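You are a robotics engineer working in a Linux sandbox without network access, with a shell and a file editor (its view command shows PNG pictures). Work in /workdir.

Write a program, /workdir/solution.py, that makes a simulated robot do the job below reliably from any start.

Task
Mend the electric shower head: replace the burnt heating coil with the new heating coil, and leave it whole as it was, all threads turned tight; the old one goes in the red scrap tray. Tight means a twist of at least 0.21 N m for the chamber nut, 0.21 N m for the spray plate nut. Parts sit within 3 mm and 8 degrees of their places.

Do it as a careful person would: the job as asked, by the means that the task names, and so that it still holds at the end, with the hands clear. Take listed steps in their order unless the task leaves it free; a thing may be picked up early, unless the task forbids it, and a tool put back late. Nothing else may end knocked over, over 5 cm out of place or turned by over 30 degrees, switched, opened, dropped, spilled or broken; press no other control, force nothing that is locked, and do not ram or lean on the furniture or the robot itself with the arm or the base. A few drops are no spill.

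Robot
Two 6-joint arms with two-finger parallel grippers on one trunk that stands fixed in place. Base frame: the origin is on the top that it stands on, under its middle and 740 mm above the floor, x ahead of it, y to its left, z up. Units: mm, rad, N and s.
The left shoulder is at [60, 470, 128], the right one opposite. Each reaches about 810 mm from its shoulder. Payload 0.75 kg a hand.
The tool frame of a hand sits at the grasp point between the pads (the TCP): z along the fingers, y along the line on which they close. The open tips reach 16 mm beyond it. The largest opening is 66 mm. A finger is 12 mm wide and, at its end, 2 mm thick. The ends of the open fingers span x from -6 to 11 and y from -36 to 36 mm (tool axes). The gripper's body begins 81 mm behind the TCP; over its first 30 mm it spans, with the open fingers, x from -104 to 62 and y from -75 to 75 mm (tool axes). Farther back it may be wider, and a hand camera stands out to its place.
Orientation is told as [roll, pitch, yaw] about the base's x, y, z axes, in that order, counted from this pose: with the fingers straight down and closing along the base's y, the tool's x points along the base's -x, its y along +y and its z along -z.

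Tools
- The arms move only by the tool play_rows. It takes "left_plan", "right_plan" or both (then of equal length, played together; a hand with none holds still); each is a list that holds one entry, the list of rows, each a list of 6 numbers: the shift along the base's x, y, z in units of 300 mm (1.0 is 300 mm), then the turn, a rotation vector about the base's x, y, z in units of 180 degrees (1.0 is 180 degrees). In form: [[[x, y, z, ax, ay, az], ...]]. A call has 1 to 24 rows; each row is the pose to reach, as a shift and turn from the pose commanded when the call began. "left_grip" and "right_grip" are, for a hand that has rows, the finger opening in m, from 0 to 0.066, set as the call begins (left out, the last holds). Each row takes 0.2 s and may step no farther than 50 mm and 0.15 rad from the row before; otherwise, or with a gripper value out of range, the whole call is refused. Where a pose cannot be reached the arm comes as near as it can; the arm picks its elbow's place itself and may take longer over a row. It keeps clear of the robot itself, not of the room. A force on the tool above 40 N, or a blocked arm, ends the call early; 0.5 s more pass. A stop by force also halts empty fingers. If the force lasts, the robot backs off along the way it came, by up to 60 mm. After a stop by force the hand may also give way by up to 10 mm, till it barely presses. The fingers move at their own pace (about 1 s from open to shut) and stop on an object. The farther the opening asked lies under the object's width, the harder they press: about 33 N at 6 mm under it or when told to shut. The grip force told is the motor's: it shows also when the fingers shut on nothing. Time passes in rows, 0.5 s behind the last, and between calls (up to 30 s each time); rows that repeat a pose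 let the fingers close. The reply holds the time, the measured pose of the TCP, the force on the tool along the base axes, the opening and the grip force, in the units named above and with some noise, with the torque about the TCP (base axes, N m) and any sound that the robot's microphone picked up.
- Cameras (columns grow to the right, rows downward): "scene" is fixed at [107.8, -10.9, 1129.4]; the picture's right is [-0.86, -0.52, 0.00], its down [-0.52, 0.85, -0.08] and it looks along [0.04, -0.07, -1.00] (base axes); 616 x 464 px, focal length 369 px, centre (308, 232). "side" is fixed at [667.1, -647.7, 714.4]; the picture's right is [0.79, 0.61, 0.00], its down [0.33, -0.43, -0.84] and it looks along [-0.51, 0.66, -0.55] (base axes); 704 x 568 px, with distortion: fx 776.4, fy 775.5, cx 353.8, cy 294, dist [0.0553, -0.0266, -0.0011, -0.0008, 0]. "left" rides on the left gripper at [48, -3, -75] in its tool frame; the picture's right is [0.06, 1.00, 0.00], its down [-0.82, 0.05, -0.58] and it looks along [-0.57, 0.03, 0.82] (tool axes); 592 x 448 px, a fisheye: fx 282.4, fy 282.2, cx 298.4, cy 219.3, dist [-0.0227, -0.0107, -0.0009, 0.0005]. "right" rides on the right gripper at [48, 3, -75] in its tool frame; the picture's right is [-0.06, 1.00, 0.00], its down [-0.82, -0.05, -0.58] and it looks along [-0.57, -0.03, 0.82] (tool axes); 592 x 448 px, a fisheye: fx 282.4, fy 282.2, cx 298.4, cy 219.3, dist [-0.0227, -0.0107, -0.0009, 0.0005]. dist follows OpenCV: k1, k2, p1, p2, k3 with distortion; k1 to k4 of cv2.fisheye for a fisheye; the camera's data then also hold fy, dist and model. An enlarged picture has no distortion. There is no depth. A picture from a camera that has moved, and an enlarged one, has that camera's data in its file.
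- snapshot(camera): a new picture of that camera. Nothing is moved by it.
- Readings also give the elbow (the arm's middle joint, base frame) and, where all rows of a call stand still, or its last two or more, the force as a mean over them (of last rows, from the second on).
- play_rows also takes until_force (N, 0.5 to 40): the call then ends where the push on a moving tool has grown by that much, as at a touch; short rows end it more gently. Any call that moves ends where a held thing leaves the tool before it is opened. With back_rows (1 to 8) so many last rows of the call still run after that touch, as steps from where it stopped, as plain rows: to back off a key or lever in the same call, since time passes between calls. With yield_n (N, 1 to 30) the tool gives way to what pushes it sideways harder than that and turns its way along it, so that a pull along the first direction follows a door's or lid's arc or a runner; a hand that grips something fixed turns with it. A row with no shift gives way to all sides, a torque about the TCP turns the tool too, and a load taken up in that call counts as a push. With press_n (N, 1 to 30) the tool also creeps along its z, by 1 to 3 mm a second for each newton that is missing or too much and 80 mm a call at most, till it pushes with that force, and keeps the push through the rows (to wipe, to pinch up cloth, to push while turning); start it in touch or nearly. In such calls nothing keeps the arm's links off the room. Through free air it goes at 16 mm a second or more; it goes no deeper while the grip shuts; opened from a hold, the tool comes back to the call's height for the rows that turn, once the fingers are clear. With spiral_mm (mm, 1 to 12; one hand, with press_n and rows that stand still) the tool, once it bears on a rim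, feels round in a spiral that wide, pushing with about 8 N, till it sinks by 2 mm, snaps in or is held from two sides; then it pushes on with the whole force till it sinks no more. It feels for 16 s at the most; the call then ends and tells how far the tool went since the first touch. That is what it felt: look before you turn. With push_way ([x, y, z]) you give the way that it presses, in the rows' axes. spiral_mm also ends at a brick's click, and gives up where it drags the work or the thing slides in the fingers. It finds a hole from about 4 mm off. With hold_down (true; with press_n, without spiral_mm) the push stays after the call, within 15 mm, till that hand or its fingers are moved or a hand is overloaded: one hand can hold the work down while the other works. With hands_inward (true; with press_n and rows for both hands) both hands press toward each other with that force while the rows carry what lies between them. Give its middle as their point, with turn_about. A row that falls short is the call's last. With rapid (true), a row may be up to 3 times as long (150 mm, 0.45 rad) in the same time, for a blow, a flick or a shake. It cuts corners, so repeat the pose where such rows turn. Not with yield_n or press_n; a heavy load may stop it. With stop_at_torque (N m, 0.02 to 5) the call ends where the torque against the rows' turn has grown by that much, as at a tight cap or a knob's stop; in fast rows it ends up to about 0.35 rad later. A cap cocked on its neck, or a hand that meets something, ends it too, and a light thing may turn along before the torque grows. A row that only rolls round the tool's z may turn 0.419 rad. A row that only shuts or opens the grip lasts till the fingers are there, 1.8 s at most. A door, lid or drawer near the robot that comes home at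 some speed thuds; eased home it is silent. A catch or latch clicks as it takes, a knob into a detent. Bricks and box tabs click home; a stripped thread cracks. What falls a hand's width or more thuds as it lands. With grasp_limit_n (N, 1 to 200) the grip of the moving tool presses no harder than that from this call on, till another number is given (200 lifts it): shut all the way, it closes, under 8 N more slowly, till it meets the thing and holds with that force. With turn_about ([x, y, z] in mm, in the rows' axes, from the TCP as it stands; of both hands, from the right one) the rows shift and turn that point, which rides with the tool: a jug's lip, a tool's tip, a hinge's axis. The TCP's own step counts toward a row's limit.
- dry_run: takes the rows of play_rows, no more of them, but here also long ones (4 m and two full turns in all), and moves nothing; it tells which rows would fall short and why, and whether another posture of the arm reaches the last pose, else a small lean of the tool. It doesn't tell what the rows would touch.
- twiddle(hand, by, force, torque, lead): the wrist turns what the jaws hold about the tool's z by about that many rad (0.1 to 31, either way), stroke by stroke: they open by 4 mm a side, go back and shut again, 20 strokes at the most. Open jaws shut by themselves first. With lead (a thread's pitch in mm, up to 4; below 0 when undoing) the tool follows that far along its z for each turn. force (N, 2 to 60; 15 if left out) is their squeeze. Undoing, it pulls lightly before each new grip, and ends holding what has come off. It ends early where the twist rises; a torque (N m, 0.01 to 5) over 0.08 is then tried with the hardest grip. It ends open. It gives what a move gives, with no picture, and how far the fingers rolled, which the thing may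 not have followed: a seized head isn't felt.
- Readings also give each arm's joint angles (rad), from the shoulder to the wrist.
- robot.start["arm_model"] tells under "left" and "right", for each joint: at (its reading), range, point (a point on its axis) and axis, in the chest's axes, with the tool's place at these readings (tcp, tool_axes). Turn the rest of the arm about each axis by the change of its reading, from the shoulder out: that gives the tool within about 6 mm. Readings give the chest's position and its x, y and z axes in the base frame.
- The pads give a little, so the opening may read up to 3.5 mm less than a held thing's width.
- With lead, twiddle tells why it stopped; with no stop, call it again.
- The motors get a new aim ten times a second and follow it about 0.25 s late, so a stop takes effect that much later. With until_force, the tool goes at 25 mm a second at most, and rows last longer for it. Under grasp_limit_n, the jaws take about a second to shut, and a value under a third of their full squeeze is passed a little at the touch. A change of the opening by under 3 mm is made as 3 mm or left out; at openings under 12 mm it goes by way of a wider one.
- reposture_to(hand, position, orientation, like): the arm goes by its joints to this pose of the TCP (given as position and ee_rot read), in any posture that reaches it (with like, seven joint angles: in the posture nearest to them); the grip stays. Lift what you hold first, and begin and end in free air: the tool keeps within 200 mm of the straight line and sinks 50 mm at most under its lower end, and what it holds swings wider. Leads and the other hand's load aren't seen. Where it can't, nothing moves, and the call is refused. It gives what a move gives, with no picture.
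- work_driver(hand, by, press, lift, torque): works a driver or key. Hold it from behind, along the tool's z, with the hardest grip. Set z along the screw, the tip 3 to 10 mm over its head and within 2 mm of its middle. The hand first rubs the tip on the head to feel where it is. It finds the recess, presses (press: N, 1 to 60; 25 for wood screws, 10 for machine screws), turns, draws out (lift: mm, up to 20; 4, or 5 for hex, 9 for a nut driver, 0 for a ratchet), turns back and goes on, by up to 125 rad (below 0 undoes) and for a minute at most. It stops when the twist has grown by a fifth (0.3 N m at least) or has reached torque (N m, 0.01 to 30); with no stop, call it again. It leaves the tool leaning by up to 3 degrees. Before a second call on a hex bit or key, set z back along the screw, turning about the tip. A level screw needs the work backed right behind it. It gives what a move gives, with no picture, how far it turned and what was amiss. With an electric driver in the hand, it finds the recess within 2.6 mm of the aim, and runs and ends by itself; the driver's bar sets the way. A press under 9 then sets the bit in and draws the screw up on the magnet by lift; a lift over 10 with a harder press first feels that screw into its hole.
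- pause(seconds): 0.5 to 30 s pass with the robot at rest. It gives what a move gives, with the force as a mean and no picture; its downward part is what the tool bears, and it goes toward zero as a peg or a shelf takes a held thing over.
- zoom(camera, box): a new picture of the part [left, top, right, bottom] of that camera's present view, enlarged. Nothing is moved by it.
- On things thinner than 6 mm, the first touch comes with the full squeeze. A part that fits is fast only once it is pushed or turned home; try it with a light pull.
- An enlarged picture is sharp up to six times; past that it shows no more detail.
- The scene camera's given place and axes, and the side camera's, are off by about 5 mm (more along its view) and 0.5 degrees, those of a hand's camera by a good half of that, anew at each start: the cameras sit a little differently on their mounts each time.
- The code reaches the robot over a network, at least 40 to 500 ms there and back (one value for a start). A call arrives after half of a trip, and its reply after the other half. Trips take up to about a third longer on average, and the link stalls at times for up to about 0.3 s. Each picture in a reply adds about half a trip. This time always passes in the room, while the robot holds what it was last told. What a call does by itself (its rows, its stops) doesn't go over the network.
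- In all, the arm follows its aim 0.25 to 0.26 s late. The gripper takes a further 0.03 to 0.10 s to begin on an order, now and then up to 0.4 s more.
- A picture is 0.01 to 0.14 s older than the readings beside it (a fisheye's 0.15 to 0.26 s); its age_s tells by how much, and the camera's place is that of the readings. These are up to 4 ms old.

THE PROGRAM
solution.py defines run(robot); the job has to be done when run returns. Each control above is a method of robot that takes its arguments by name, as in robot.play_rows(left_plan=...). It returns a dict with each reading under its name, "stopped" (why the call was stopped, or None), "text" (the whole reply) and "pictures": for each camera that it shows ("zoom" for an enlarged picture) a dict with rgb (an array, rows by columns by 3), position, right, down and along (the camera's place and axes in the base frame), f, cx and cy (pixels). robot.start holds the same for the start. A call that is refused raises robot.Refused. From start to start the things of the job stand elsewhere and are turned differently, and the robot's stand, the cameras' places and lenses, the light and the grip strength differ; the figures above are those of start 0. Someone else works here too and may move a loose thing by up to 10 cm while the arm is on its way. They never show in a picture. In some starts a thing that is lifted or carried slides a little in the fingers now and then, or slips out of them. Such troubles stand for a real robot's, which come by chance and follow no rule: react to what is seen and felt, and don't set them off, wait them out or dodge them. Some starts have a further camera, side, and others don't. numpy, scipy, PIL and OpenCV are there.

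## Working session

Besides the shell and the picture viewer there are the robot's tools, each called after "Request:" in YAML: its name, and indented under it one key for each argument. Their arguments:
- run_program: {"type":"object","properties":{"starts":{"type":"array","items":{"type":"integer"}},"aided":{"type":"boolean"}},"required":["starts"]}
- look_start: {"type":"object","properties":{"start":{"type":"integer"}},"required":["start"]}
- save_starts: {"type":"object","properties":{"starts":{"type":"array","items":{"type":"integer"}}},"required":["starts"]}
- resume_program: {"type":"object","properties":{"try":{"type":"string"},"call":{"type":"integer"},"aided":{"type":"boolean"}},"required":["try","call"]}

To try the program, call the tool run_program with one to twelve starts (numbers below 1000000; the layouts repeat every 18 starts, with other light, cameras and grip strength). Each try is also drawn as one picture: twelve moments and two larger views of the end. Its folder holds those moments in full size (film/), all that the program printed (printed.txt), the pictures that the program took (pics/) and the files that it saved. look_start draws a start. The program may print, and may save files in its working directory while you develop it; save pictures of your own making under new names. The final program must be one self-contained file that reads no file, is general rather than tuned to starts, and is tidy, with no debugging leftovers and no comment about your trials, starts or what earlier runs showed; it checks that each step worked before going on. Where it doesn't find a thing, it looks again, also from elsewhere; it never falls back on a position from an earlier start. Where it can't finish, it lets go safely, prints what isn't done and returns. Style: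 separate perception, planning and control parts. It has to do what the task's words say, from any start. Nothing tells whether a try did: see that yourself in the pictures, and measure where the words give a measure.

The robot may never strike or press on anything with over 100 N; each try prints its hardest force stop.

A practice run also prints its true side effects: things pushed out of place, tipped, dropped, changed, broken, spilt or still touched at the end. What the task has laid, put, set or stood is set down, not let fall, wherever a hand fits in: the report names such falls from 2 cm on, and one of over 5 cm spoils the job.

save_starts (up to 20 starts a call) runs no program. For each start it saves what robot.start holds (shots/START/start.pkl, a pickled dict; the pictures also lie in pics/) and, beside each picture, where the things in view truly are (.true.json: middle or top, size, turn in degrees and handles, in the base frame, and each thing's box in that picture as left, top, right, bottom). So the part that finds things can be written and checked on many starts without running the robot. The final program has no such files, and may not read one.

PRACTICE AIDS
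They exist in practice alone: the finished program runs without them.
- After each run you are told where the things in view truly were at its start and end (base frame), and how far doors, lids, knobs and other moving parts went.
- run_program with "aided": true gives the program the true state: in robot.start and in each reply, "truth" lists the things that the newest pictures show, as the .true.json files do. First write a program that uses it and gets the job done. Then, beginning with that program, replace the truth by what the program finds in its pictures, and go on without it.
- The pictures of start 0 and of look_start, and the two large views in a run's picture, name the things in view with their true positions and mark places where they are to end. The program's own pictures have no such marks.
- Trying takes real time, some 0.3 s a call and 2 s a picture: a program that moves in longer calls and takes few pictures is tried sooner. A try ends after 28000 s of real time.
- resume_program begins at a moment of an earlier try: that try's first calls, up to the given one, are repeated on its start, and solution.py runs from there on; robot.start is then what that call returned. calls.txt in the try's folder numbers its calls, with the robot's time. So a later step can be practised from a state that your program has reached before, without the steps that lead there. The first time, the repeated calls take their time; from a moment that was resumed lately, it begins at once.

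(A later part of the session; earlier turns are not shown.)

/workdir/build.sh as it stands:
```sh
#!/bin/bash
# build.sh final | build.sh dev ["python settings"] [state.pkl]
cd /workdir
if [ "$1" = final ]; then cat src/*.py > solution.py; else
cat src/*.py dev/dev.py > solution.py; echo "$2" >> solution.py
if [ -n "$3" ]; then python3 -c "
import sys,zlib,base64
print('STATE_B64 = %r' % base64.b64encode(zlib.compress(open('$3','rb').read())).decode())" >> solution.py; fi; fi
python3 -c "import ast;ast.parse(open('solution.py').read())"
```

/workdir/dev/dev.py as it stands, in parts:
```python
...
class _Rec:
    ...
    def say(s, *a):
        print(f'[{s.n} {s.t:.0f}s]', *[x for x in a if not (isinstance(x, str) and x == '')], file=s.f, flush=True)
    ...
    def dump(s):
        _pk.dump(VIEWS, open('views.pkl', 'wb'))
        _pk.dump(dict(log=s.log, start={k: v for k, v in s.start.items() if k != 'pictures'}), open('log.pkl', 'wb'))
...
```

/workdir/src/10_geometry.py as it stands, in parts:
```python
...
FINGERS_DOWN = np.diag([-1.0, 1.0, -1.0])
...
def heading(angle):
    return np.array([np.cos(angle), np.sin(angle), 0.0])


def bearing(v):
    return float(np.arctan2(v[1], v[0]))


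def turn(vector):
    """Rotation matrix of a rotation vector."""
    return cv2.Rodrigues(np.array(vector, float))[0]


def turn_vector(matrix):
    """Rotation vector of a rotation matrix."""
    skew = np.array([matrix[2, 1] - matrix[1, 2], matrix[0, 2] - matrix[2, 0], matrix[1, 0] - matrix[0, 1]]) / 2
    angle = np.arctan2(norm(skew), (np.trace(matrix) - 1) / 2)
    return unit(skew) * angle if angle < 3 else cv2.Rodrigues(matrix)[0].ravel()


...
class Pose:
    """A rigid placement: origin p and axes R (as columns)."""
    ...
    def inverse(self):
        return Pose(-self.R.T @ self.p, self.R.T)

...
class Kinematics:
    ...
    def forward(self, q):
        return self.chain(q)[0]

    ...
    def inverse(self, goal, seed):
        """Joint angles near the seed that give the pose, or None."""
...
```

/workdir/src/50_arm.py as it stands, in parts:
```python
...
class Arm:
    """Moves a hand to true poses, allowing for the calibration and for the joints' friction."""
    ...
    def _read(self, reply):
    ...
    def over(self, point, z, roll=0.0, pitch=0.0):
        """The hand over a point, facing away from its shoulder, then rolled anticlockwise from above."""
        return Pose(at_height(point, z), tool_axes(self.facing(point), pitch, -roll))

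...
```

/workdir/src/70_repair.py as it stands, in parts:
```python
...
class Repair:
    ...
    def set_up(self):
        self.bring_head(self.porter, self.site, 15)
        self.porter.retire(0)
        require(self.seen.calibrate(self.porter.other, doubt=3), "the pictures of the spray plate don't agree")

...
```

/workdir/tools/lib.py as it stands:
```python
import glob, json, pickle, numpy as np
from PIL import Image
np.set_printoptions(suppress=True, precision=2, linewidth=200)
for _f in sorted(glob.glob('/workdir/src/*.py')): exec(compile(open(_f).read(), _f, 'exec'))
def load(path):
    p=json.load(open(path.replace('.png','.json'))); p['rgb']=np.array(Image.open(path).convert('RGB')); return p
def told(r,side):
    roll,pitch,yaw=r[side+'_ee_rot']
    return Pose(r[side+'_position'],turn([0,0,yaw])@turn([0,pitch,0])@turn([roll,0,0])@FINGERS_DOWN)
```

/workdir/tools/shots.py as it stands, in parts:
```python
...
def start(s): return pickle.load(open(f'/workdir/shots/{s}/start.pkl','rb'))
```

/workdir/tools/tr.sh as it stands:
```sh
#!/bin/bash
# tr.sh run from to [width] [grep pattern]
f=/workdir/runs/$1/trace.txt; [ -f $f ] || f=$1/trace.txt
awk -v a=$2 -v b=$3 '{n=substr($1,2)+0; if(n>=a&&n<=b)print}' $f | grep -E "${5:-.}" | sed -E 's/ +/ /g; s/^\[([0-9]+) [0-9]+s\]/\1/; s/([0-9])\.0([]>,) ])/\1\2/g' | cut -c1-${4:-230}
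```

```bash
cd /workdir && cat > exp/e20.py <<'E'
def run(robot):
    global REC, say
    REC = _Rec(robot); say = REC.say
    arm = Arm(robot, 'right'); out = []
    def dry(*poses):
        o = arm.kinematics.forward(arm.aim)
        rows = [np.r_[(p.p - o.p) / 300, turn_vector(p.R @ o.R.T) / np.pi].tolist() for p in poses]
        t = _time.time(); r = robot.dry_run(right_plan=[rows]); out.append(({k: v for k, v in r.items() if k != 'pictures'}, [(p.p, p.R) for p in poses]))
        return r
    for rr in (130, 148, 165, 185):
        p = arm.shoulder + rr * heading(1.75)
        for roll in (0, 0.8, -0.8, 1.57, -1.57, 2.4):
            r = dry(arm.over(p, 200), arm.over(p, 200, roll), *[arm.over(p, z, roll) for z in (120, 100, 80, 60, 40, 20)])
            say('base', rr, roll, r['text'][:260].replace('\n', ' | '))
    say({k: v for k, v in r.items() if k != 'pictures'})
    for roll in (0, 0.8, 1.57):
        for z in (47, 168):
            q = lambda d: heading(bearing(arm.shoulder)) * d
            r = dry(arm.over(q(220), 200), arm.over(q(220), z, roll), *[arm.over(q(d), z, roll) for d in range(170, 60, -10)])
            say('pole', roll, z, r['text'][:300].replace('\n', ' | '))
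    _pk.dump(out, open('dry.pkl', 'wb'))
E
./build.sh dev "$(cat exp/e20.py)"
```

```text
(no output)
```

Request:
run_program:
  starts: [2]
  aided: true

```text
start 2: the program ran to its end; ended at 3 s after 30 calls; force stops 0; side effects: none; picture: runs/027_start2/film.png
truly, at the start (base frame, mm): shower head body middle [157.0, 13.0, 64.0], turned -75.0 degrees; spreader bowl middle [135.0, 7.0, 74.0], turned -75.0 degrees; spray plate middle [135.0, 7.0, 103.0], turned -75.0 degrees; new heating coil middle [30.0, -317.0, 17.0], turned 170.0 degrees; spray plate nut middle [135.0, 7.0, 123.0], turned -75.0 degrees; scrap tray top [234.0, -273.0, 4.0], turned -101.0 degrees; red scrap tray middle [234.0, -273.0, 13.0], turned -101.0 degrees; shower head leaflet middle [442.0, -99.0, 133.0], turned -91.0 degrees; spare coil board middle [71.0, -230.0, 5.0], turned -108.0 degrees
truly, at the end (base frame, mm): shower head body middle [157.0, 13.0, 64.0], turned -75.0 degrees; spreader bowl middle [135.0, 7.0, 74.0], turned -75.0 degrees; spray plate middle [135.0, 7.0, 103.0], turned -75.0 degrees; new heating coil middle [30.0, -317.0, 17.0], turned 170.0 degrees; spray plate nut middle [135.0, 7.0, 123.0], turned -75.0 degrees; scrap tray top [234.0, -273.0, 4.0], turned -101.0 degrees; red scrap tray middle [234.0, -273.0, 13.0], turned -101.0 degrees; shower head leaflet middle [442.0, -99.0, 133.0], turned -91.0 degrees; spare coil board middle [71.0, -230.0, 5.0], turned -108.0 degrees
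```

```bash
cd /workdir && grep -v "<dry_run>" runs/027_start2/trace.txt | cut -c1-330; python3 - <<'E'
import pickle
for r,p in pickle.load(open('/workdir/runs/027_start2/dry.pkl','rb'))[-6:-4]: print(r)
E
```

```text
[0 0s] base 130 0 right hand would fall short: row 7, 8 (row 7: the arm would meet the robot's body; short by 8.0 mm and 0.0 rad; no clear posture reaches the last pose from here; it does with the tool turned by [-0.157, -0.209, 0.0] rad about the base axes)
[0 0s] base 130 0.8 right hand would fall short: row 4, 5, 6, 7, 8 (row 4: the arm would meet the robot's body; short by 9.0 mm and 0.0 rad; no clear posture reaches the last pose from here)
[0 0s] base 130 -0.8 right hand would fall short: row 4, 5, 6, 7, 8 (row 4: the arm would meet the robot's body; short by 8.0 mm and 0.0 rad; no clear posture reaches the last pose from here)
[0 0s] base 130 1.57 right hand would fall short: row 2, 3, 4, 5, 6, 7, 8 (row 2: joint 6 at its end (1 is at the shoulder); short by 2.0 mm and 1.623 rad; no clear posture reaches the last pose from here)
[0 0s] base 130 -1.57 right hand would fall short: row 4, 5, 6, 7, 8 (row 4: the arm would meet the robot's body; short by 8.0 mm and 0.0 rad; no clear posture reaches the last pose from here)
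[0 0s] base 130 2.4 right hand would fall short: row 2, 3, 4, 5, 6, 7, 8 (row 2: joint 6 at its end (1 is at the shoulder); short by 2.0 mm and 0.768 rad; no clear posture reaches the last pose from here)
[0 0s] base 148 0 every row is in reach
[0 0s] base 148 0.8 right hand would fall short: row 5, 6, 7, 8 (row 5: the arm would meet the robot's body; short by 18.0 mm and 0.0 rad; no clear posture reaches the last pose from here; it does with the tool turned by [-0.506, -0.105, 0.0] rad about the base axes)
[0 0s] base 148 -0.8 right hand would fall short: row 6, 7, 8 (row 6: the arm would meet the robot's body; short by 16.0 mm and 0.0 rad; no clear posture reaches the last pose from here; it does with the tool turned by [-0.524, -0.087, 0.0] rad about the base axes)
[0 0s] base 148 1.57 right hand would fall short: row 2, 3, 4, 5, 6, 7, 8 (row 2: joint 6 at its end (1 is at the shoulder); short by 2.0 mm and 1.623 rad; no clear posture reaches the last pose from here)
[0 0s] base 148 -1.57 right hand would fall short: row 4, 5, 6, 7, 8 (row 4: the arm would meet the robot's body; short by 6.0 mm and 0.0 rad; no clear posture reaches the last pose from here)
[0 0s] base 148 2.4 right hand would fall short: row 2, 3, 4, 5, 6, 7, 8 (row 2: joint 6 at its end (1 is at the shoulder); short by 2.0 mm and 0.785 rad; no clear posture reaches the last pose from here; it does with the tool turned by [-0.262, -0.052, 0.0] rad about the base ax
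[0 0s] base 165 0 every row is in reach
[0 0s] base 165 0.8 right hand would fall short: row 7, 8 (row 7: the arm would meet the robot's body; short by 16.0 mm and 0.0 rad; no clear posture reaches the last pose from here; it does with the tool turned by [-0.14, -0.209, 0.0] rad about the base axes)
[0 0s] base 165 -0.8 right hand would fall short: row 7, 8 (row 7: the arm would meet the robot's body; short by 5.0 mm and 0.0 rad; no clear posture reaches the last pose from here; it does with the tool turned by [-0.157, -0.209, 0.0] rad about the base axes)
[0 0s] base 165 1.57 right hand would fall short: row 2, 3, 4, 5, 6, 7, 8 (row 2: joint 6 at its end (1 is at the shoulder); short by 2.0 mm and 1.623 rad; no clear posture reaches the last pose from here; it does with the tool turned by [-0.157, -0.209, 0.0] rad about the base ax
[0 0s] base 165 -1.57 right hand would fall short: row 6, 7, 8 (row 6: the arm would meet the robot's body; short by 9.0 mm and 0.0 rad; no clear posture reaches the last pose from here; it does with the tool turned by [-0.262, -0.052, 0.0] rad about the base axes)
[0 0s] base 165 2.4 right hand would fall short: row 2, 3, 4, 5, 6, 7, 8 (row 2: joint 6 at its end (1 is at the shoulder); short by 1.0 mm and 0.803 rad; another posture of the arm reaches the last pose)
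[0 0s] base 185 0 every row is in reach
[0 0s] base 185 0.8 every row is in reach
[0 0s] base 185 -0.8 every row is in reach
[0 0s] base 185 1.57 right hand would fall short: row 2, 3, 4, 5, 6, 7, 8 (row 2: joint 6 at its end (1 is at the shoulder); short by 2.0 mm and 1.623 rad; no clear posture reaches the last pose from here; it does with the tool turned by [-0.157, -0.209, 0.0] rad about the base ax
[0 0s] base 185 -1.57 every row is in reach
[0 0s] base 185 2.4 right hand would fall short: row 2, 3, 4, 5, 6, 7, 8 (row 2: joint 6 at its end (1 is at the shoulder); short by 1.0 mm and 0.803 rad; another posture of the arm reaches the last pose)
[0 0s] {'stopped': None, 'text': 'right hand would fall short: row 2, 3, 4, 5, 6, 7, 8 (row 2: joint 6 at its end (1 is at the shoulder); short by 1.0 mm and 0.803 rad; another posture of the arm reaches the last pose)', 'right hand would fall short': 'row 2, 3, 4, 5, 6, 7, 8 (row 2: joint 6 at its end (1 is at the shoulder); sh
[0 0s] pole 0 47 right hand would fall short: row 8, 9, 10, 11, 12, 13 (row 8: the arm would meet the robot's body; short by 12.0 mm and 0.0 rad; no clear posture reaches the last pose from here; it does with the tool turned by [-0.209, 0.157, 0.0] rad about the base axes)
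[0 0s] pole 0 168 every row is in reach
[0 0s] pole 0.8 47 right hand would fall short: row 12, 13 (row 12: the arm would meet the robot's body; short by 5.0 mm and 0.0 rad; no clear posture reaches the last pose from here)
[0 0s] pole 0.8 168 right hand would fall short: row 10, 11, 12, 13 (row 10: the arm would meet the robot's body; short by 5.0 mm and 0.0 rad; no clear posture reaches the last pose from here; it does with the tool turned by [0.157, 0.209, 0.0] rad about the base axes)
[0 0s] pole 1.57 47 right hand would fall short: row 2, 3, 4, 5, 6, 7, 8, 9, 10, 11, 12, 13 (row 2: joint 6 at its end (1 is at the shoulder); short by 52.0 mm and 1.623 rad; no clear posture reaches the last pose from here)
[0 0s] pole 1.57 168 right hand would fall short: row 2, 3, 4, 5, 6, 7, 8, 9, 10, 11, 12, 13 (row 2: joint 6 at its end (1 is at the shoulder); short by 11.0 mm and 1.623 rad; another posture of the arm reaches the last pose)
{'stopped': None, 'text': "right hand would fall short: row 8, 9, 10, 11, 12, 13 (row 8: the arm would meet the robot's body; short by 12.0 mm and 0.0 rad; no clear posture reaches the last pose from here; it does with the tool turned by [-0.209, 0.157, 0.0] rad about the base axes)", 'right hand would fall short': "row 8, 9, 10, 11, 12, 13 (row 8: the arm would meet the robot's body; short by 12.0 mm and 0.0 rad; no clear posture reaches the last pose from here; it does with the tool turned by [-0.209, 0.157, 0.0] rad about the base axes)", 'truth': [{'name': 'shower head body', 'centre': [157.0, 13.0, 64.0], 'size': [120.0, 166.0, 128.0], 'yaw': -75.0, 'tilt': 0, 'foot_top_z': [0.0, 128.0]}, {'name': 'spreader bowl', 'centre': [135.0, 7.0, 74.0], 'size': [110.0, 110.0, 55.0], 'yaw': -75.0, 'tilt': 0, 'foot_top_z': [46.0, 101.0]}, {'name': 'spray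 plate', 'centre': [135.0, 7.0, 103.0], 'size': [110.0, 110.0, 26.0], 'yaw': -75.0, 'tilt': 0, 'foot_top_z': [90.0, 116.0]}, {'name': 'new heating coil', 'centre': [30.0, -317.0, 17.0], 'size': [38.0, 36.0, 40.0], 'yaw': 170.0, 'tilt': 93, 'foot_top_z': [-7.0, 42.0]}, {'name': 'spray plate nut', 'centre': [135.0, 7.0, 123.0], 'size': [30.0, 29.0, 14.0], 'yaw': -75.0, 'tilt': 0, 'foot_top_z': [116.0, 130.0]}, {'name': 'scrap tray', 'top': [234.0, -273.0, 4.0], 'size': [124.0, 94.0], 'yaw': -101.0}, {'name': 'red scrap tray', 'centre': [234.0, -273.0, 13.0], 'size': [130.0, 100.0, 25.0], 'yaw': -101.0, 'tilt': 0, 'foot_top_z': [0.0, 25.0]}, {'name': 'shower head leaflet', 'centre': [442.0, -99.0, 133.0], 'size': [420.0, 193.0, 265.0], 'yaw': -91.0, 'tilt': 0, 'foot_top_z': [0.0, 265.0]}, {'name': 'spare coil board', 'centre': [71.0, -230.0, 5.0], 'size': [120.0, 100.0, 9.0], 'yaw': -108.0, 'tilt': 0, 'foot_top_z': [0.0, 9.0]}]}
{'stopped': None, 'text': 'every row is in reach', 'every row is in reach': '', 'truth': [{'name': 'shower head body', 'centre': [157.0, 13.0, 64.0], 'size': [120.0, 166.0, 128.0], 'yaw': -75.0, 'tilt': 0, 'foot_top_z': [0.0, 128.0]}, {'name': 'spreader bowl', 'centre': [135.0, 7.0, 74.0], 'size': [110.0, 110.0, 55.0], 'yaw': -75.0, 'tilt': 0, 'foot_top_z': [46.0, 101.0]}, {'name': 'spray plate', 'centre': [135.0, 7.0, 103.0], 'size': [110.0, 110.0, 26.0], 'yaw': -75.0, 'tilt': 0, 'foot_top_z': [90.0, 116.0]}, {'name': 'new heating coil', 'centre': [30.0, -317.0, 17.0], 'size': [38.0, 36.0, 40.0], 'yaw': 170.0, 'tilt': 93, 'foot_top_z': [-7.0, 42.0]}, {'name': 'spray plate nut', 'centre': [135.0, 7.0, 123.0], 'size': [30.0, 29.0, 14.0], 'yaw': -75.0, 'tilt': 0, 'foot_top_z': [116.0, 130.0]}, {'name': 'scrap tray', 'top': [234.0, -273.0, 4.0], 'size':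 [124.0, 94.0], 'yaw': -101.0}, {'name': 'red scrap tray', 'centre': [234.0, -273.0, 13.0], 'size': [130.0, 100.0, 25.0], 'yaw': -101.0, 'tilt': 0, 'foot_top_z': [0.0, 25.0]}, {'name': 'shower head leaflet', 'centre': [442.0, -99.0, 133.0], 'size': [420.0, 193.0, 265.0], 'yaw': -91.0, 'tilt': 0, 'foot_top_z': [0.0, 265.0]}, {'name': 'spare coil board', 'centre': [71.0, -230.0, 5.0], 'size': [120.0, 100.0, 9.0], 'yaw': -108.0, 'tilt': 0, 'foot_top_z': [0.0, 9.0]}]}
```

```bash
cd /workdir && cat > tools/calls.py <<'E'
import sys
exec(open('/workdir/tools/lib.py').read())
run,a,b=sys.argv[1],int(sys.argv[2]),int(sys.argv[3])
D=pickle.load(open(f'/workdir/runs/{run}/log.pkl','rb')); S=D['start']
class Rb: start=dict(S,pictures=pickle.load(open('/workdir/shots/0/start.pkl','rb'))['pictures']); Refused=Exception
arms={s:Arm(Rb,s) for s in ('left','right')}; cmd={s:arms[s].kinematics.forward(arms[s].aim) for s in arms}
for n,name,kw,r in D['log']:
    if name=='reposture_to':
        ro,p,y=kw['orientation']; cmd[kw['hand']]=Pose(kw['position'],turn([0,0,y])@turn([0,p,0])@turn([ro,0,0])@FINGERS_DOWN)
    if name!='play_rows': continue
    s='left' if 'left_plan' in kw else 'right'; rows=kw[s+'_plan'][0]; x=np.array(rows[-1]); A=arms[s]; A._read(r)
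    cmd[s]=Pose(cmd[s].p+300*x[:3],turn(np.pi*x[3:])@cmd[s].R); T=told(r,s)
    if A.stopped: cmd[s]=T
    if a<=n<=b:
        aim=A.kinematics.inverse(cmd[s],A.q)
        print(n,s[0],len(rows),'cmd',cmd[s].p.round(1),'told',T.p,'trail',((A.q-aim)*1000).round(0),'F',np.round(r[s+'_force']),'w',A.width,{k:v for k,v in kw.items() if 'plan' not in k},(A.stopped or '')[:40],r.get('heard') or '')
E
python3 tools/calls.py 026_start9 118 130; for s in 0 1 3 4 6 9 13 14 17 34; do tools/tr.sh 026_start$s 0 999 220 " reach\(" | sed -E 's/.*miss//' | tr -d '\n'; echo; done
```

```text
118 l 5 cmd [169.1   6.3 144.7] told [169.5   7.3 138.5] trail [ 1. 10.  4.  1.  0.  2.] F [ 1. -3.  3.] w 43.7 {}  
119 l 19 cmd [169.2   6.3 144.7] told [170.2   7.4 139.1] trail [  2.  10.   2.   1.   2. -12.] F [ 1. -5.  6.] w 28.8 {'left_grip': 0.0}  
120 l 19 cmd [169.1   6.3 144.7] told [170.    7.7 137.3] trail [ 2. 11.  7.  0. -1.  6.] F [ 2. -0.  0.] w 43.7 {'left_grip': 0.044}  
121 l 19 cmd [169.2   6.3 144.7] told [170.    7.8 137.5] trail [ 2. 11.  7.  0. -1. -7.] F [-2.  5. -0.] w 28.6 {'left_grip': 0.0}  
122 l 12 cmd [169.2   6.1 144.7] told [169.8   7.3 137.4] trail [ 2. 12.  6. -1. -1.  4.] F [ 1. -2.  2.] w 43.6 {'left_grip': 0.044}  
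123 l 5 cmd [171.4   6.  160.8] told [170.3   6.7 142.9] trail [-3. 35.  4.  1.  4.  3.] F [ 1. -6. -0.] w 43.6 {}  
124 l 5 cmd [169.2   6.8 162.7] told [170.3   7.  144.3] trail [ 2. 36.  5.  1. -1. -1.] F [ 2. -7. -0.] w 43.6 {}  
125 l 5 cmd [168.5   7.7 163.2] told [170.    6.7 146.9] trail [ 2. 35. -2.  1.  0. -2.] F [  2. -10.  -0.] w 43.6 {}  
126 l 5 cmd [167.8  12.1 157. ] told [168.6  12.2 141.5] trail [ 1. 33.  0.  1.  3. -3.] F [  3. -11.   0.] w 43.6 {}  
127 l 5 cmd [169.1   5.4 156.6] told [169.6   7.6 149. ] trail [ 1.  8. 13.  1. -3. -1.] F [-1.  8. -3.] w 43.6 {}  
128 l 1 cmd [169.1   5.4 156.6] told [169.5   7.4 149. ] trail [ 1.  9. 12.  1. -3. -0.] F [-1.  3.  0.] w 28.1 {'grasp_limit_n': 25.0, 'left_grip': 0.0}  
129 l 2 cmd [169.1   5.4 156.6] told [169.5   7.3 149. ] trail [ 2.  8. 13.  0. -6. -1.] F [-1.  2.  1.] w 28.1 {}  
130 l 9 cmd [168.9   6.9 186.5] told [169.4   8.2 166.1] trail [ 1. 31. 18.  1. -6.  1.] F [ 0. -2. -4.] w 28.1 {}  
 [0 0.1 -0.8] [-0 0.2 0.3] [0.4 0.2 0.4] [0.1 0.4 -1]
 [0.1 -0.4 0.2] [-0.4 -0.4 -0.3] [-0 0.3 -0.3] [0.3 -0.2 0.2]
 [0 0.3 -0.7] [-0.5 0.4 0.2] [-0.1 -0.5 -0.8] [-0.3 0.1 -0.3]
 [0.4 -0.3 0.4] [-0.1 -0.1 -0.2] [-0.3 -0.8 -0.5] [0.2 -0.3 -1.2] [0.1 -0.5 1]
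 [0.5 0.1 0.4] [-0.3 0.1 -0.1] [-0.9 -0.3 -0.7] [-0.2 -0 -0.3] [-0 0.4 -0.6]
 [-0.7 -0.3 1] [0.7 -0.1 -0.7] [-0.1 -0.5 0.8] [-0 -0.2 4.1]
 [0.2 0.4 -0.7] [0.6 -0 0.1] [0.2 1.7 4.3] [-0.1 0.7 0.7]
 [-0.1 -0.4 0.1] [-0.5 -0.3 0.2] [0.2 -0.5 -0.3] [-0.2 -0.1 -0] [-0.4 -0.3 0.1]
 [1.3 -0.2 0.9] [0 0.5 -0.4] [0.8 -0.2 0.5] [1.4 -0.4 0.3] [-0 0 -0.9] [-0.5 0.3 -1.3]
 [-0.4 0.4 -0.7] [-0.7 0.1 0.5] [-0 -0 0.5] [-0.4 0.4 -0.1]
```

```bash
cd /workdir && ls && wc -l src/* && cat build.sh && cat src/10_geometry.py src/15_parts.py
```

```text
build.sh
dev
exp
old
pics
runs
shots
solution.py
src
start0
tools
v
  262 src/10_geometry.py
   50 src/15_parts.py
  307 src/20_perception.py
   41 src/30_calibration.py
  142 src/40_planning.py
  322 src/50_arm.py
  205 src/60_lookout.py
  401 src/70_repair.py
 1730 total
#!/bin/bash
# build.sh final | build.sh dev ["python settings"] [state.pkl]
cd /workdir
if [ "$1" = final ]; then cat src/*.py > solution.py; else
cat src/*.py dev/dev.py > solution.py; echo "$2" >> solution.py
if [ -n "$3" ]; then python3 -c "
import sys,zlib,base64
print('STATE_B64 = %r' % base64.b64encode(zlib.compress(open('$3','rb').read())).decode())" >> solution.py; fi; fi
python3 -c "import ast;ast.parse(open('solution.py').read())"
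from contextlib import suppress
from dataclasses import dataclass
from functools import partial

import cv2
import numpy as np
from scipy import ndimage, signal
from scipy.optimize import least_squares
from scipy.spatial import cKDTree

# =============================================================================
# Geometry (mm, rad; base frame unless told otherwise)
# =============================================================================

UP = np.array([0.0, 0.0, 1.0])
FINGERS_DOWN = np.diag([-1.0, 1.0, -1.0])


class Trouble(Exception):
    """A step has failed in a way that its caller has to deal with."""


def require(condition, complaint):
    if not condition:
        raise Trouble(complaint)


def norm(v):
    return float(np.linalg.norm(v))


def radii(points):
    return np.hypot(points[..., 0], points[..., 1])


def unit(v):
    return np.asarray(v, float) / max(norm(v), 1e-12)


def wrap(angle, period=2 * np.pi):
    return (angle + period / 2) % period - period / 2


def at_height(xy, z):
    return np.array([xy[0], xy[1], z], float)


def heading(angle):
    return np.array([np.cos(angle), np.sin(angle), 0.0])


def bearing(v):
    return float(np.arctan2(v[1], v[0]))


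def turn(vector):
    """Rotation matrix of a rotation vector."""
    return cv2.Rodrigues(np.array(vector, float))[0]


def turn_vector(matrix):
    """Rotation vector of a rotation matrix."""
    skew = np.array([matrix[2, 1] - matrix[1, 2], matrix[0, 2] - matrix[2, 0], matrix[1, 0] - matrix[0, 1]]) / 2
    angle = np.arctan2(norm(skew), (np.trace(matrix) - 1) / 2)
    return unit(skew) * angle if angle < 3 else cv2.Rodrigues(matrix)[0].ravel()


def turn_onto(a, b):
    """The least rotation that takes direction a to direction b."""
    return turn(unit(np.cross(a, b)) * angle_between(a, b))


def angle_between(a, b):
    return float(np.arctan2(norm(np.cross(a, b)), np.dot(a, b)))


def orthonormal(matrix):
    u, _, v = np.linalg.svd(np.array(matrix, float))
    return u @ v


class Pose:
    """A rigid placement: origin p and axes R (as columns)."""

    def __init__(self, p, R=np.eye(3)):
        self.p, self.R = np.array(p, float), np.array(R, float)

    def __mul__(self, other):
        return Pose(self.R @ other.p + self.p, self.R @ other.R)

    def inverse(self):
        return Pose(-self.R.T @ self.p, self.R.T)

    def apply(self, points):
        return np.asarray(points) @ self.R.T + self.p

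    def shifted(self, shift):
        return Pose(self.p + shift, self.R)

    def varied(self, change):
        """Shifted by the first three numbers, and turned in place by the rotation vector that follows."""
        return Pose(self.p + change[:3], turn([*change[3:], 0][:3]) @ self.R)

    def towards(self, other, share):
        swing = turn_vector(other.R @ self.R.T)
        return Pose(self.p + share * (other.p - self.p), turn(share * swing) @ self.R)

    @property
    def axis(self):
        return self.R[:, 2]

    @property
    def tilt(self):
        return angle_between(self.axis, UP)

    @property
    def yaw(self):
        return bearing(self.R[:, 0])


def upright(point, z, yaw=0.0):
    return Pose(at_height(point, z), turn(UP * yaw))


def circle(radius, z=0.0, count=48):
    return np.array([at_height(radius * heading(2 * np.pi * k / count), z) for k in range(count)])


def tool_axes(yaw, pitch=0.0, roll=0.0):
    """Tool axes: turned by yaw from fingers-down, fingers raised forward by pitch, rolled about them."""
    return turn(UP * yaw) @ turn([0, -pitch, 0]) @ FINGERS_DOWN @ turn(UP * roll)


class Kinematics:
    """The joint chain of one arm. In both arms, the first and last joint count anticlockwise from above."""

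    JOINTS = [0, 1, 3, 4, 5, 6]

    def __init__(self, model, chest):
        self.home = Pose(np.array(model["tcp"]) + chest, orthonormal(model["tool_axes"]).T)
        self.points = np.array(model["point"])[self.JOINTS] + chest
        axes = np.array([unit(a) for a in np.array(model["axis"])[self.JOINTS]])
        forearm = self.points[4] - self.points[3]
        self.signs = np.sign([axes[0] @ UP, 1, 1, axes[3] @ forearm, 1, -axes[5] @ self.home.axis])
        self.axes = axes * self.signs[:, None]
        self.zero = self.angles(model["at"])
        self.limits = np.sort(np.array(model["range"])[self.JOINTS] * self.signs[:, None])

    def angles(self, told):
        """The six joint angles among the seven that the robot tells."""
        return np.array(told)[self.JOINTS] * self.signs

    def chain(self, q):
        """The tool's pose, and each joint's point and axis."""
        R, t = np.eye(3), np.zeros(3)
        points, axes = np.empty((6, 3)), np.empty((6, 3))
        for i in range(6):
            points[i], axes[i] = R @ self.points[i] + t, R @ self.axes[i]
            R = R @ turn(self.axes[i] * (q[i] - self.zero[i]))
            t = points[i] - R @ self.points[i]
        return Pose(t, R) * self.home, points, axes

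    def forward(self, q):
        return self.chain(q)[0]

    def jacobian(self, q):
        pose, points, axes = self.chain(q)
        return pose, np.vstack([np.cross(axes, pose.p - points).T, axes.T])

    def inverse(self, goal, seed):
        """Joint angles near the seed that give the pose, or None."""
        q = np.array(seed, float)
        weights = np.array([1, 1, 1, 300, 300, 300.0])
        for _ in range(60):
            pose, jacobian = self.jacobian(q)
            error = np.r_[goal.p - pose.p, turn_vector(goal.R @ pose.R.T)] * weights
            if np.abs(error).max() < 1e-3:
                return q
            jacobian = jacobian * weights[:, None]
            step = np.linalg.solve(jacobian.T @ jacobian + np.eye(6), jacobian.T @ error)
            q += step / max(1.0, np.abs(step).max() / 0.4)
            q[2] = max(q[2], 0.2)
        return None

    def allows(self, q, margin=0.06):
        """Whether the joints are within their ranges and the elbow is clearly bent."""
        return (q is not None and q[2] > 0.25 + margin
                and bool(np.all((q > self.limits[:, 0] + margin) & (q < self.limits[:, 1] - margin))))


class View:
    """A picture with its lens and the camera's pose (x right, y down, z along the view)."""

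    def __init__(self, picture):
        self.rgb = np.ascontiguousarray(picture["rgb"], np.uint8)
        self.pose = Pose(picture["position"], orthonormal([picture["right"], picture["down"], picture["along"]]).T)
        self.focal = np.array([picture["f"], picture.get("fy", picture["f"])], float)
        self.centre = np.array([picture["cx"], picture["cy"]], float) - 0.5
        self.model = picture.get("model")
        self.dist = np.array(picture.get("dist", []), float)
        self.size = np.array(self.rgb.shape[1::-1])

    def _fisheye_gain(self, theta):
        return 1 + sum(k * theta ** (2 * i + 2) for i, k in enumerate(self.dist))

    def project_local(self, points):
        points = np.asarray(points, float)
        if self.model == "fisheye":
            radius = np.hypot(points[..., :1], points[..., 1:2]) + 1e-12
            theta = np.arctan2(radius, points[..., 2:])
            flat = points[..., :2] * theta * self._fisheye_gain(np.minimum(theta, 1.4)) / radius
        else:
            flat = points[..., :2] / np.maximum(points[..., 2:], 1e-3)
            if self.dist.size:
                square = np.minimum((flat ** 2).sum(-1, keepdims=True), 1.0)
                flat = flat * (1 + self.dist[0] * square + self.dist[1] * square ** 2)
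        return flat * self.focal + self.centre

    def project(self, points):
        return self.project_local((np.asarray(points, float) - self.pose.p) @ self.pose.R)

    def rays(self, pixels):
        flat = (np.asarray(pixels, float) - self.centre) / self.focal
        radius = np.linalg.norm(flat, axis=-1, keepdims=True) + 1e-12
        if self.model == "fisheye":
            theta = radius
            for _ in range(6):
                theta = radius / self._fisheye_gain(theta)
        else:
            gain = 1 + self.dist[0] * radius ** 2 + self.dist[1] * radius ** 4 if self.dist.size else 1
            theta = np.arctan(radius / gain)
        return np.concatenate([flat * np.sin(theta) / radius, np.cos(theta)], -1) @ self.pose.R.T

    def on_plane(self, rays, plane, z=0.0):
        """Where rays meet the level z of a pose, in that pose's axes."""
        origin, rays = plane.inverse().apply(self.pose.p), rays @ plane.R
        return origin + rays * (z - origin[2]) / np.minimum(rays[..., 2:], -1e-3)

    def levelled(self, point, z):
        """The point at height z that is seen in line with this one."""
        return self.on_plane(point - self.pose.p, Pose(np.zeros(3)), z)

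    def sample(self, image, points):
        """An image of this view at a table of points; zero outside the picture."""
        pixels = self.project(points).astype(np.float32)
        return cv2.remap(image, pixels[..., 0], pixels[..., 1], cv2.INTER_LINEAR)

    def shows(self, pixels, margin=2):
        return np.all((pixels >= margin) & (pixels <= self.size - 1 - margin), axis=-1)

    def scale_at(self, point):
        """Pixels per mm at a point."""
        ray = np.asarray(point) - self.pose.p
        across = unit(np.cross(ray, self.pose.R[:, 1]))
        return norm(self.project(point + across) - self.project(point))

    def box_round(self, centre, radius):
        """The part of the picture that holds a ball, as zoom takes it."""
        pixel, half = self.project(centre), radius * self.scale_at(centre)
        low = np.clip(pixel - half, 0, self.size - 20)
        high = np.clip(pixel + half, low + 19, self.size - 1)
        return [float(v) for v in (*low, *high)]


# =============================================================================
# The shower head. A part's pose is that of the middle of its top face, with z up.
# =============================================================================

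@dataclass(frozen=True)
class Holes:
    """Rings of holes in a face that lies some way under a part's top."""
    rings: tuple
    counts: tuple
    width: float
    under_top: float

    @property
    def points(self):
        return np.vstack([circle(radius, -self.under_top, count) for radius, count in zip(self.rings, self.counts)])


@dataclass(frozen=True)
class Part:
    name: str
    radius: float  # at its widest
    height: float
    top: float  # height of its top in the whole head
    width: float = 0.0  # between the fingers
    hold: float = 0.0  # the TCP's height over its top
    squeeze: float = 20.0
    mouth: float = 0.0  # how far under its top the stud enters
    edges: tuple = ()  # radius and height of each circle that is seen from above
    colour: str = ""
    holes: Holes = None
    thread: float = 0.0  # how far a nut travels on its thread, at 1 mm a turn


BODY = Part("body", 60, 52, 52, edges=((60.1, 0),))
OLD_COIL = Part("burnt coil", 19, 40, 65, 32, 7, 20, 40, ((16.9, -0.8),), "brown")
NEW_COIL = Part("new coil", 19, 40, 65, 33.5, 7, 20, 40, ((16.9, -0.8), (5.5, -1)), "orange")
CHAMBER = Part("chamber", 25, 50, 72, 48, 2, 20, 7, ((24.4, -1.4), (5.5, -1)), "blue")
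CHAMBER_NUT = Part("chamber nut", 16, 11.5, 83.5, 30, 7, 25, 11.5, ((15.65, -0.8), (5.3, -0.7)), "brass", thread=5.3)
BOWL = Part("spreader bowl", 55, 55, 101, 27, 6.5, 25, 15, holes=Holes((34.0,), (12,), 9, 13))
PLATE = Part("spray plate", 55, 26, 116, 38, 7.5, 25, 15, holes=Holes((27.05, 35.33, 43.65), (20, 28, 36), 2.2, 11))
PLATE_NUT = Part("spray plate nut", 15, 14, 130, 28, 5, 25, 14, ((14.65, -0.8), (3.4, -0.7)), "black", thread=6)
COVERS = (PLATE_NUT, PLATE, BOWL, CHAMBER_NUT, CHAMBER)  # in the order that they come off

COIL_FLANGES = np.vstack([circle(radius, z, 32) for radius, z in ((16.7, -0.3), (16.7, -4), (19, -36), (19, -39.7))])
STUD_TIP, STUD_STEP, STUD_WIDTH = 128.0, 83.0, 6.0
STUD_END = np.vstack([circle(2.1, -0.5, 24), circle(3, -2.2, 24), circle(3, -8, 24)])
PIPE_HEIGHT, PIPE_RADIUS, PIPE_END = 30.0, 13.0, 106.0
TRAY_HEIGHT, TRAY_FLOOR = 25.0, 4.0
```

```bash
cd /workdir && cat src/40_planning.py
```

```text
# =============================================================================
# Planning: where things go, and how the hands stand to them
# =============================================================================

BENCH_MIDDLE, BENCH_HALF = np.array([150.0, 0.0, 0.0]), 420.0
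POLE_RADIUS = 22.0  # the robot's camera pole, at the origin
HAND_BALLS, HAND_BALL_RADIUS = np.array([[0, -50, -96], [0, 50, -96], [-82, 0, -115], [48, 0, -75]]), 32.0
SIGHT_HEIGHT, TRAVEL_HEIGHT = 168.0, 190.0

# Back from the stud, height, roll, pitch and sideways lean of each look that calibrates an arm
SURVEY_STANCES = ((20, 190, 0, 0, 0), (0, 170, 2.2, 0, 0), (0, 170, -2.2, 0, 0), (0, 175, 0, 0.3, 0),
                  (20, 175, 0, -0.2, 0), (0, 175, 0, 0, 0.3), (0, 175, 0, 0, -0.2))


class Bench:
    """A map of where the table top is bare."""

    STEP = 4.0

    def __init__(self):
        self.points = square(BENCH_HALF, self.STEP) + BENCH_MIDDLE
        self.bare = np.zeros(self.points.shape[:2], bool)

    def take_in(self, view):
        seen_steeply = radii(self.points - view.pose.p) < 0.65 * view.pose.p[2]
        self.bare |= bare_table(view, self.points, self.STEP) & seen_steeply

    def _at(self, layer, points):
        cells = np.moveaxis((points - self.points[0, 0])[..., 1::-1], -1, 0) / self.STEP
        return ndimage.map_coordinates(layer.astype(float), cells, order=0)

    def surrounds(self, point):
        """Whether bare table lies on all sides of a point, as it doesn't for the floor or the leaflet's pictures."""
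        spokes = np.array([circle(radius, 0, 72) for radius in range(30, 161, 10)]) + point
        bare = np.nonzero(self._at(self.bare, spokes).sum(0) >= 2)[0] * 5
        return len(bare) > 0 and np.diff(bare, append=bare[0] + 360).max() < 140

    def free_spot(self, arm, radius, near, obstacles):
        """A bare spot in easy reach, clear of the obstacles (point, radius), and with room for the hand over it."""
        room = ndimage.distance_transform_edt(np.pad(self.bare, 1))[1:-1, 1:-1] * self.STEP
        offsets = self.points - at_height(arm.shoulder, 0)
        reach = radii(offsets)
        outward = offsets / np.maximum(reach, 1)[..., None]
        free = (room > radius + 12) & (reach > 190) & (reach < 430) & (radii(self.points) > 180)
        for point, size in obstacles:
            free &= radii(self.points - point) > max(radius, 40) + max(size, 40) + 12
        cost = radii(self.points - near)
        for ahead, aside in ((110, 0), (0, 80), (0, -80), (0, 140), (0, -140)):
            under_hand = self.points + ahead * outward + aside * np.cross(UP, outward)
            cost += np.maximum(30 - self._at(room, under_hand), 0)
        require(free.any(), "there is no free spot on the table")
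        return self.points[free][cost[free].argmin()]


def pole_gap(tool):
    return radii(tool.apply(HAND_BALLS)).min() - POLE_RADIUS - HAND_BALL_RADIUS


def passing_height(part):
    """The TCP's height at which a held part passes over the stud."""
    return STUD_TIP + part.height + part.hold + 14


def viewpoint(arm, point, z):
    """The hand upright at a height, as near over a point as the pole and the arm's length let it."""
    point = heading(bearing(point)) * max(radii(point), 150)
    reach = np.clip(radii(point - arm.shoulder), 150, np.sqrt(588 ** 2 - (z + 72) ** 2))
    return arm.over(arm.shoulder + reach * heading(arm.facing(point)), z)


def survey_stance(arm, stud, back, z, pitch, lean):
    outward = heading(arm.facing(stud))
    place = viewpoint(arm, stud - back * outward, max(z, 220)).p
    away_from_pole = -np.sign(arm.shoulder[1])
    return Pose(at_height(place, z), turn(outward * lean * away_from_pole) @ arm.over(place, z, pitch=pitch).R)


def work_site(home, holder):
    """Where the head (stud and pipe) is to stand: between the arms, with its pipe toward the one that holds it."""
    stud = np.array([np.clip(home.p[0], 160, 195), -10 * np.sign(holder.shoulder[1]), 0])
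    return upright(stud, 0, holder.facing(stud) + np.pi)


def holder_lane(site):
    """The ground (point, radius) that the holding hand needs, from the head to its wrist."""
    return [(site.p, 95), *((site.apply([along, across, 0]), 45) for along in (115, 165) for across in (-35, 35))]


def pipe_grip(arm, head):
    return arm.over(head.apply([96, 0, 0]), PIPE_HEIGHT + 6, pitch=np.radians(60))


def stud_grip(arm, head):
    return arm.over(head.p - 6 * heading(arm.facing(head.p)), STUD_TIP - 11, pitch=np.radians(82))


def plan_arc(shoulder, start, goal):
    """Poses from start to goal that swing about the shoulder at the shorter reach of the two."""
    inner = min((start, goal), key=lambda pose: radii(pose.p - shoulder))
    first, last, own = (bearing(pose.p - shoulder) for pose in (start, goal, inner))
    if abs(last - first) < 0.15:
        return [goal]
    swings = [Pose(shoulder, turn(UP * (facing - own))) * Pose(-shoulder)
              for facing in np.linspace(first, last, 2 + int(abs(last - first) / 0.25))]
    arc = [swing * inner for swing in swings]
    return arc if inner is goal else [*arc[1:], goal]


def plan_carry(arm, start, goal, z):
    """Tool poses that take the head by its middle round the pole, and turn it on the way."""
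    twist, sweep = wrap(goal.yaw - start.yaw), wrap(bearing(goal.p) - bearing(start.p))
    even_roll = (arm.facing(goal.p) - arm.facing(start.p) - twist) / 2

    def way(roll):
        return [Pose(at_height(heading(bearing(start.p) + share * sweep)
                               * ((1 - share) * radii(start.p) + share * radii(goal.p)), z),
                     turn(UP * twist * share) @ arm.over(start.p, z, roll).R) for share in np.linspace(0, 1, 7)]

    return max((way(even_roll + extra) for extra in (0, 0.4, -0.4, 0.8, -0.8)),
               key=lambda poses: min(25, *map(pole_gap, poses)))


def plan_coil_move(arm, coil, spot):
    """Tool poses at which to take the new coil and to set it down at a spot: upright, or a stage nearer to that.
    A lying coil is first laid across the arm; from there the hand can tip it up by leaning over sideways."""
    middle = coil.apply([0, 0, -0.42 * NEW_COIL.height]) + 3 * UP
    outward = heading(arm.facing(middle))
    lengthwise = unit(at_height(coil.axis, 0)) if coil.tilt < 2.7 else np.cross(UP, outward)
    hinge = np.cross(lengthwise, UP)
    if coil.tilt < 0.8:
        take = Pose(coil.apply(UP * NEW_COIL.hold), turn_onto(UP, coil.axis) @ arm.over(coil.p, 0).R)
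        axes = arm.over(spot, 0).R
    elif abs(hinge @ outward) > 0.93 and (radii(middle - spot) < 40 or coil.tilt >= 2.7):
        across = tool_axes(bearing(-lengthwise))
        take, axes = Pose(middle, turn(-0.78 * hinge) @ across), turn(0.64 * hinge) @ across
    else:
        roll = wrap(bearing(lengthwise) - bearing(outward), np.pi)
        take, axes = arm.over(middle, middle[2], roll), arm.over(spot, 0, np.copysign(np.pi / 2, roll)).R
    lowest = (Pose(np.zeros(3), axes) * take.inverse() * coil).apply(COIL_FLANGES)[:, 2].min()
    return take, Pose(at_height(spot, -lowest), axes)
```

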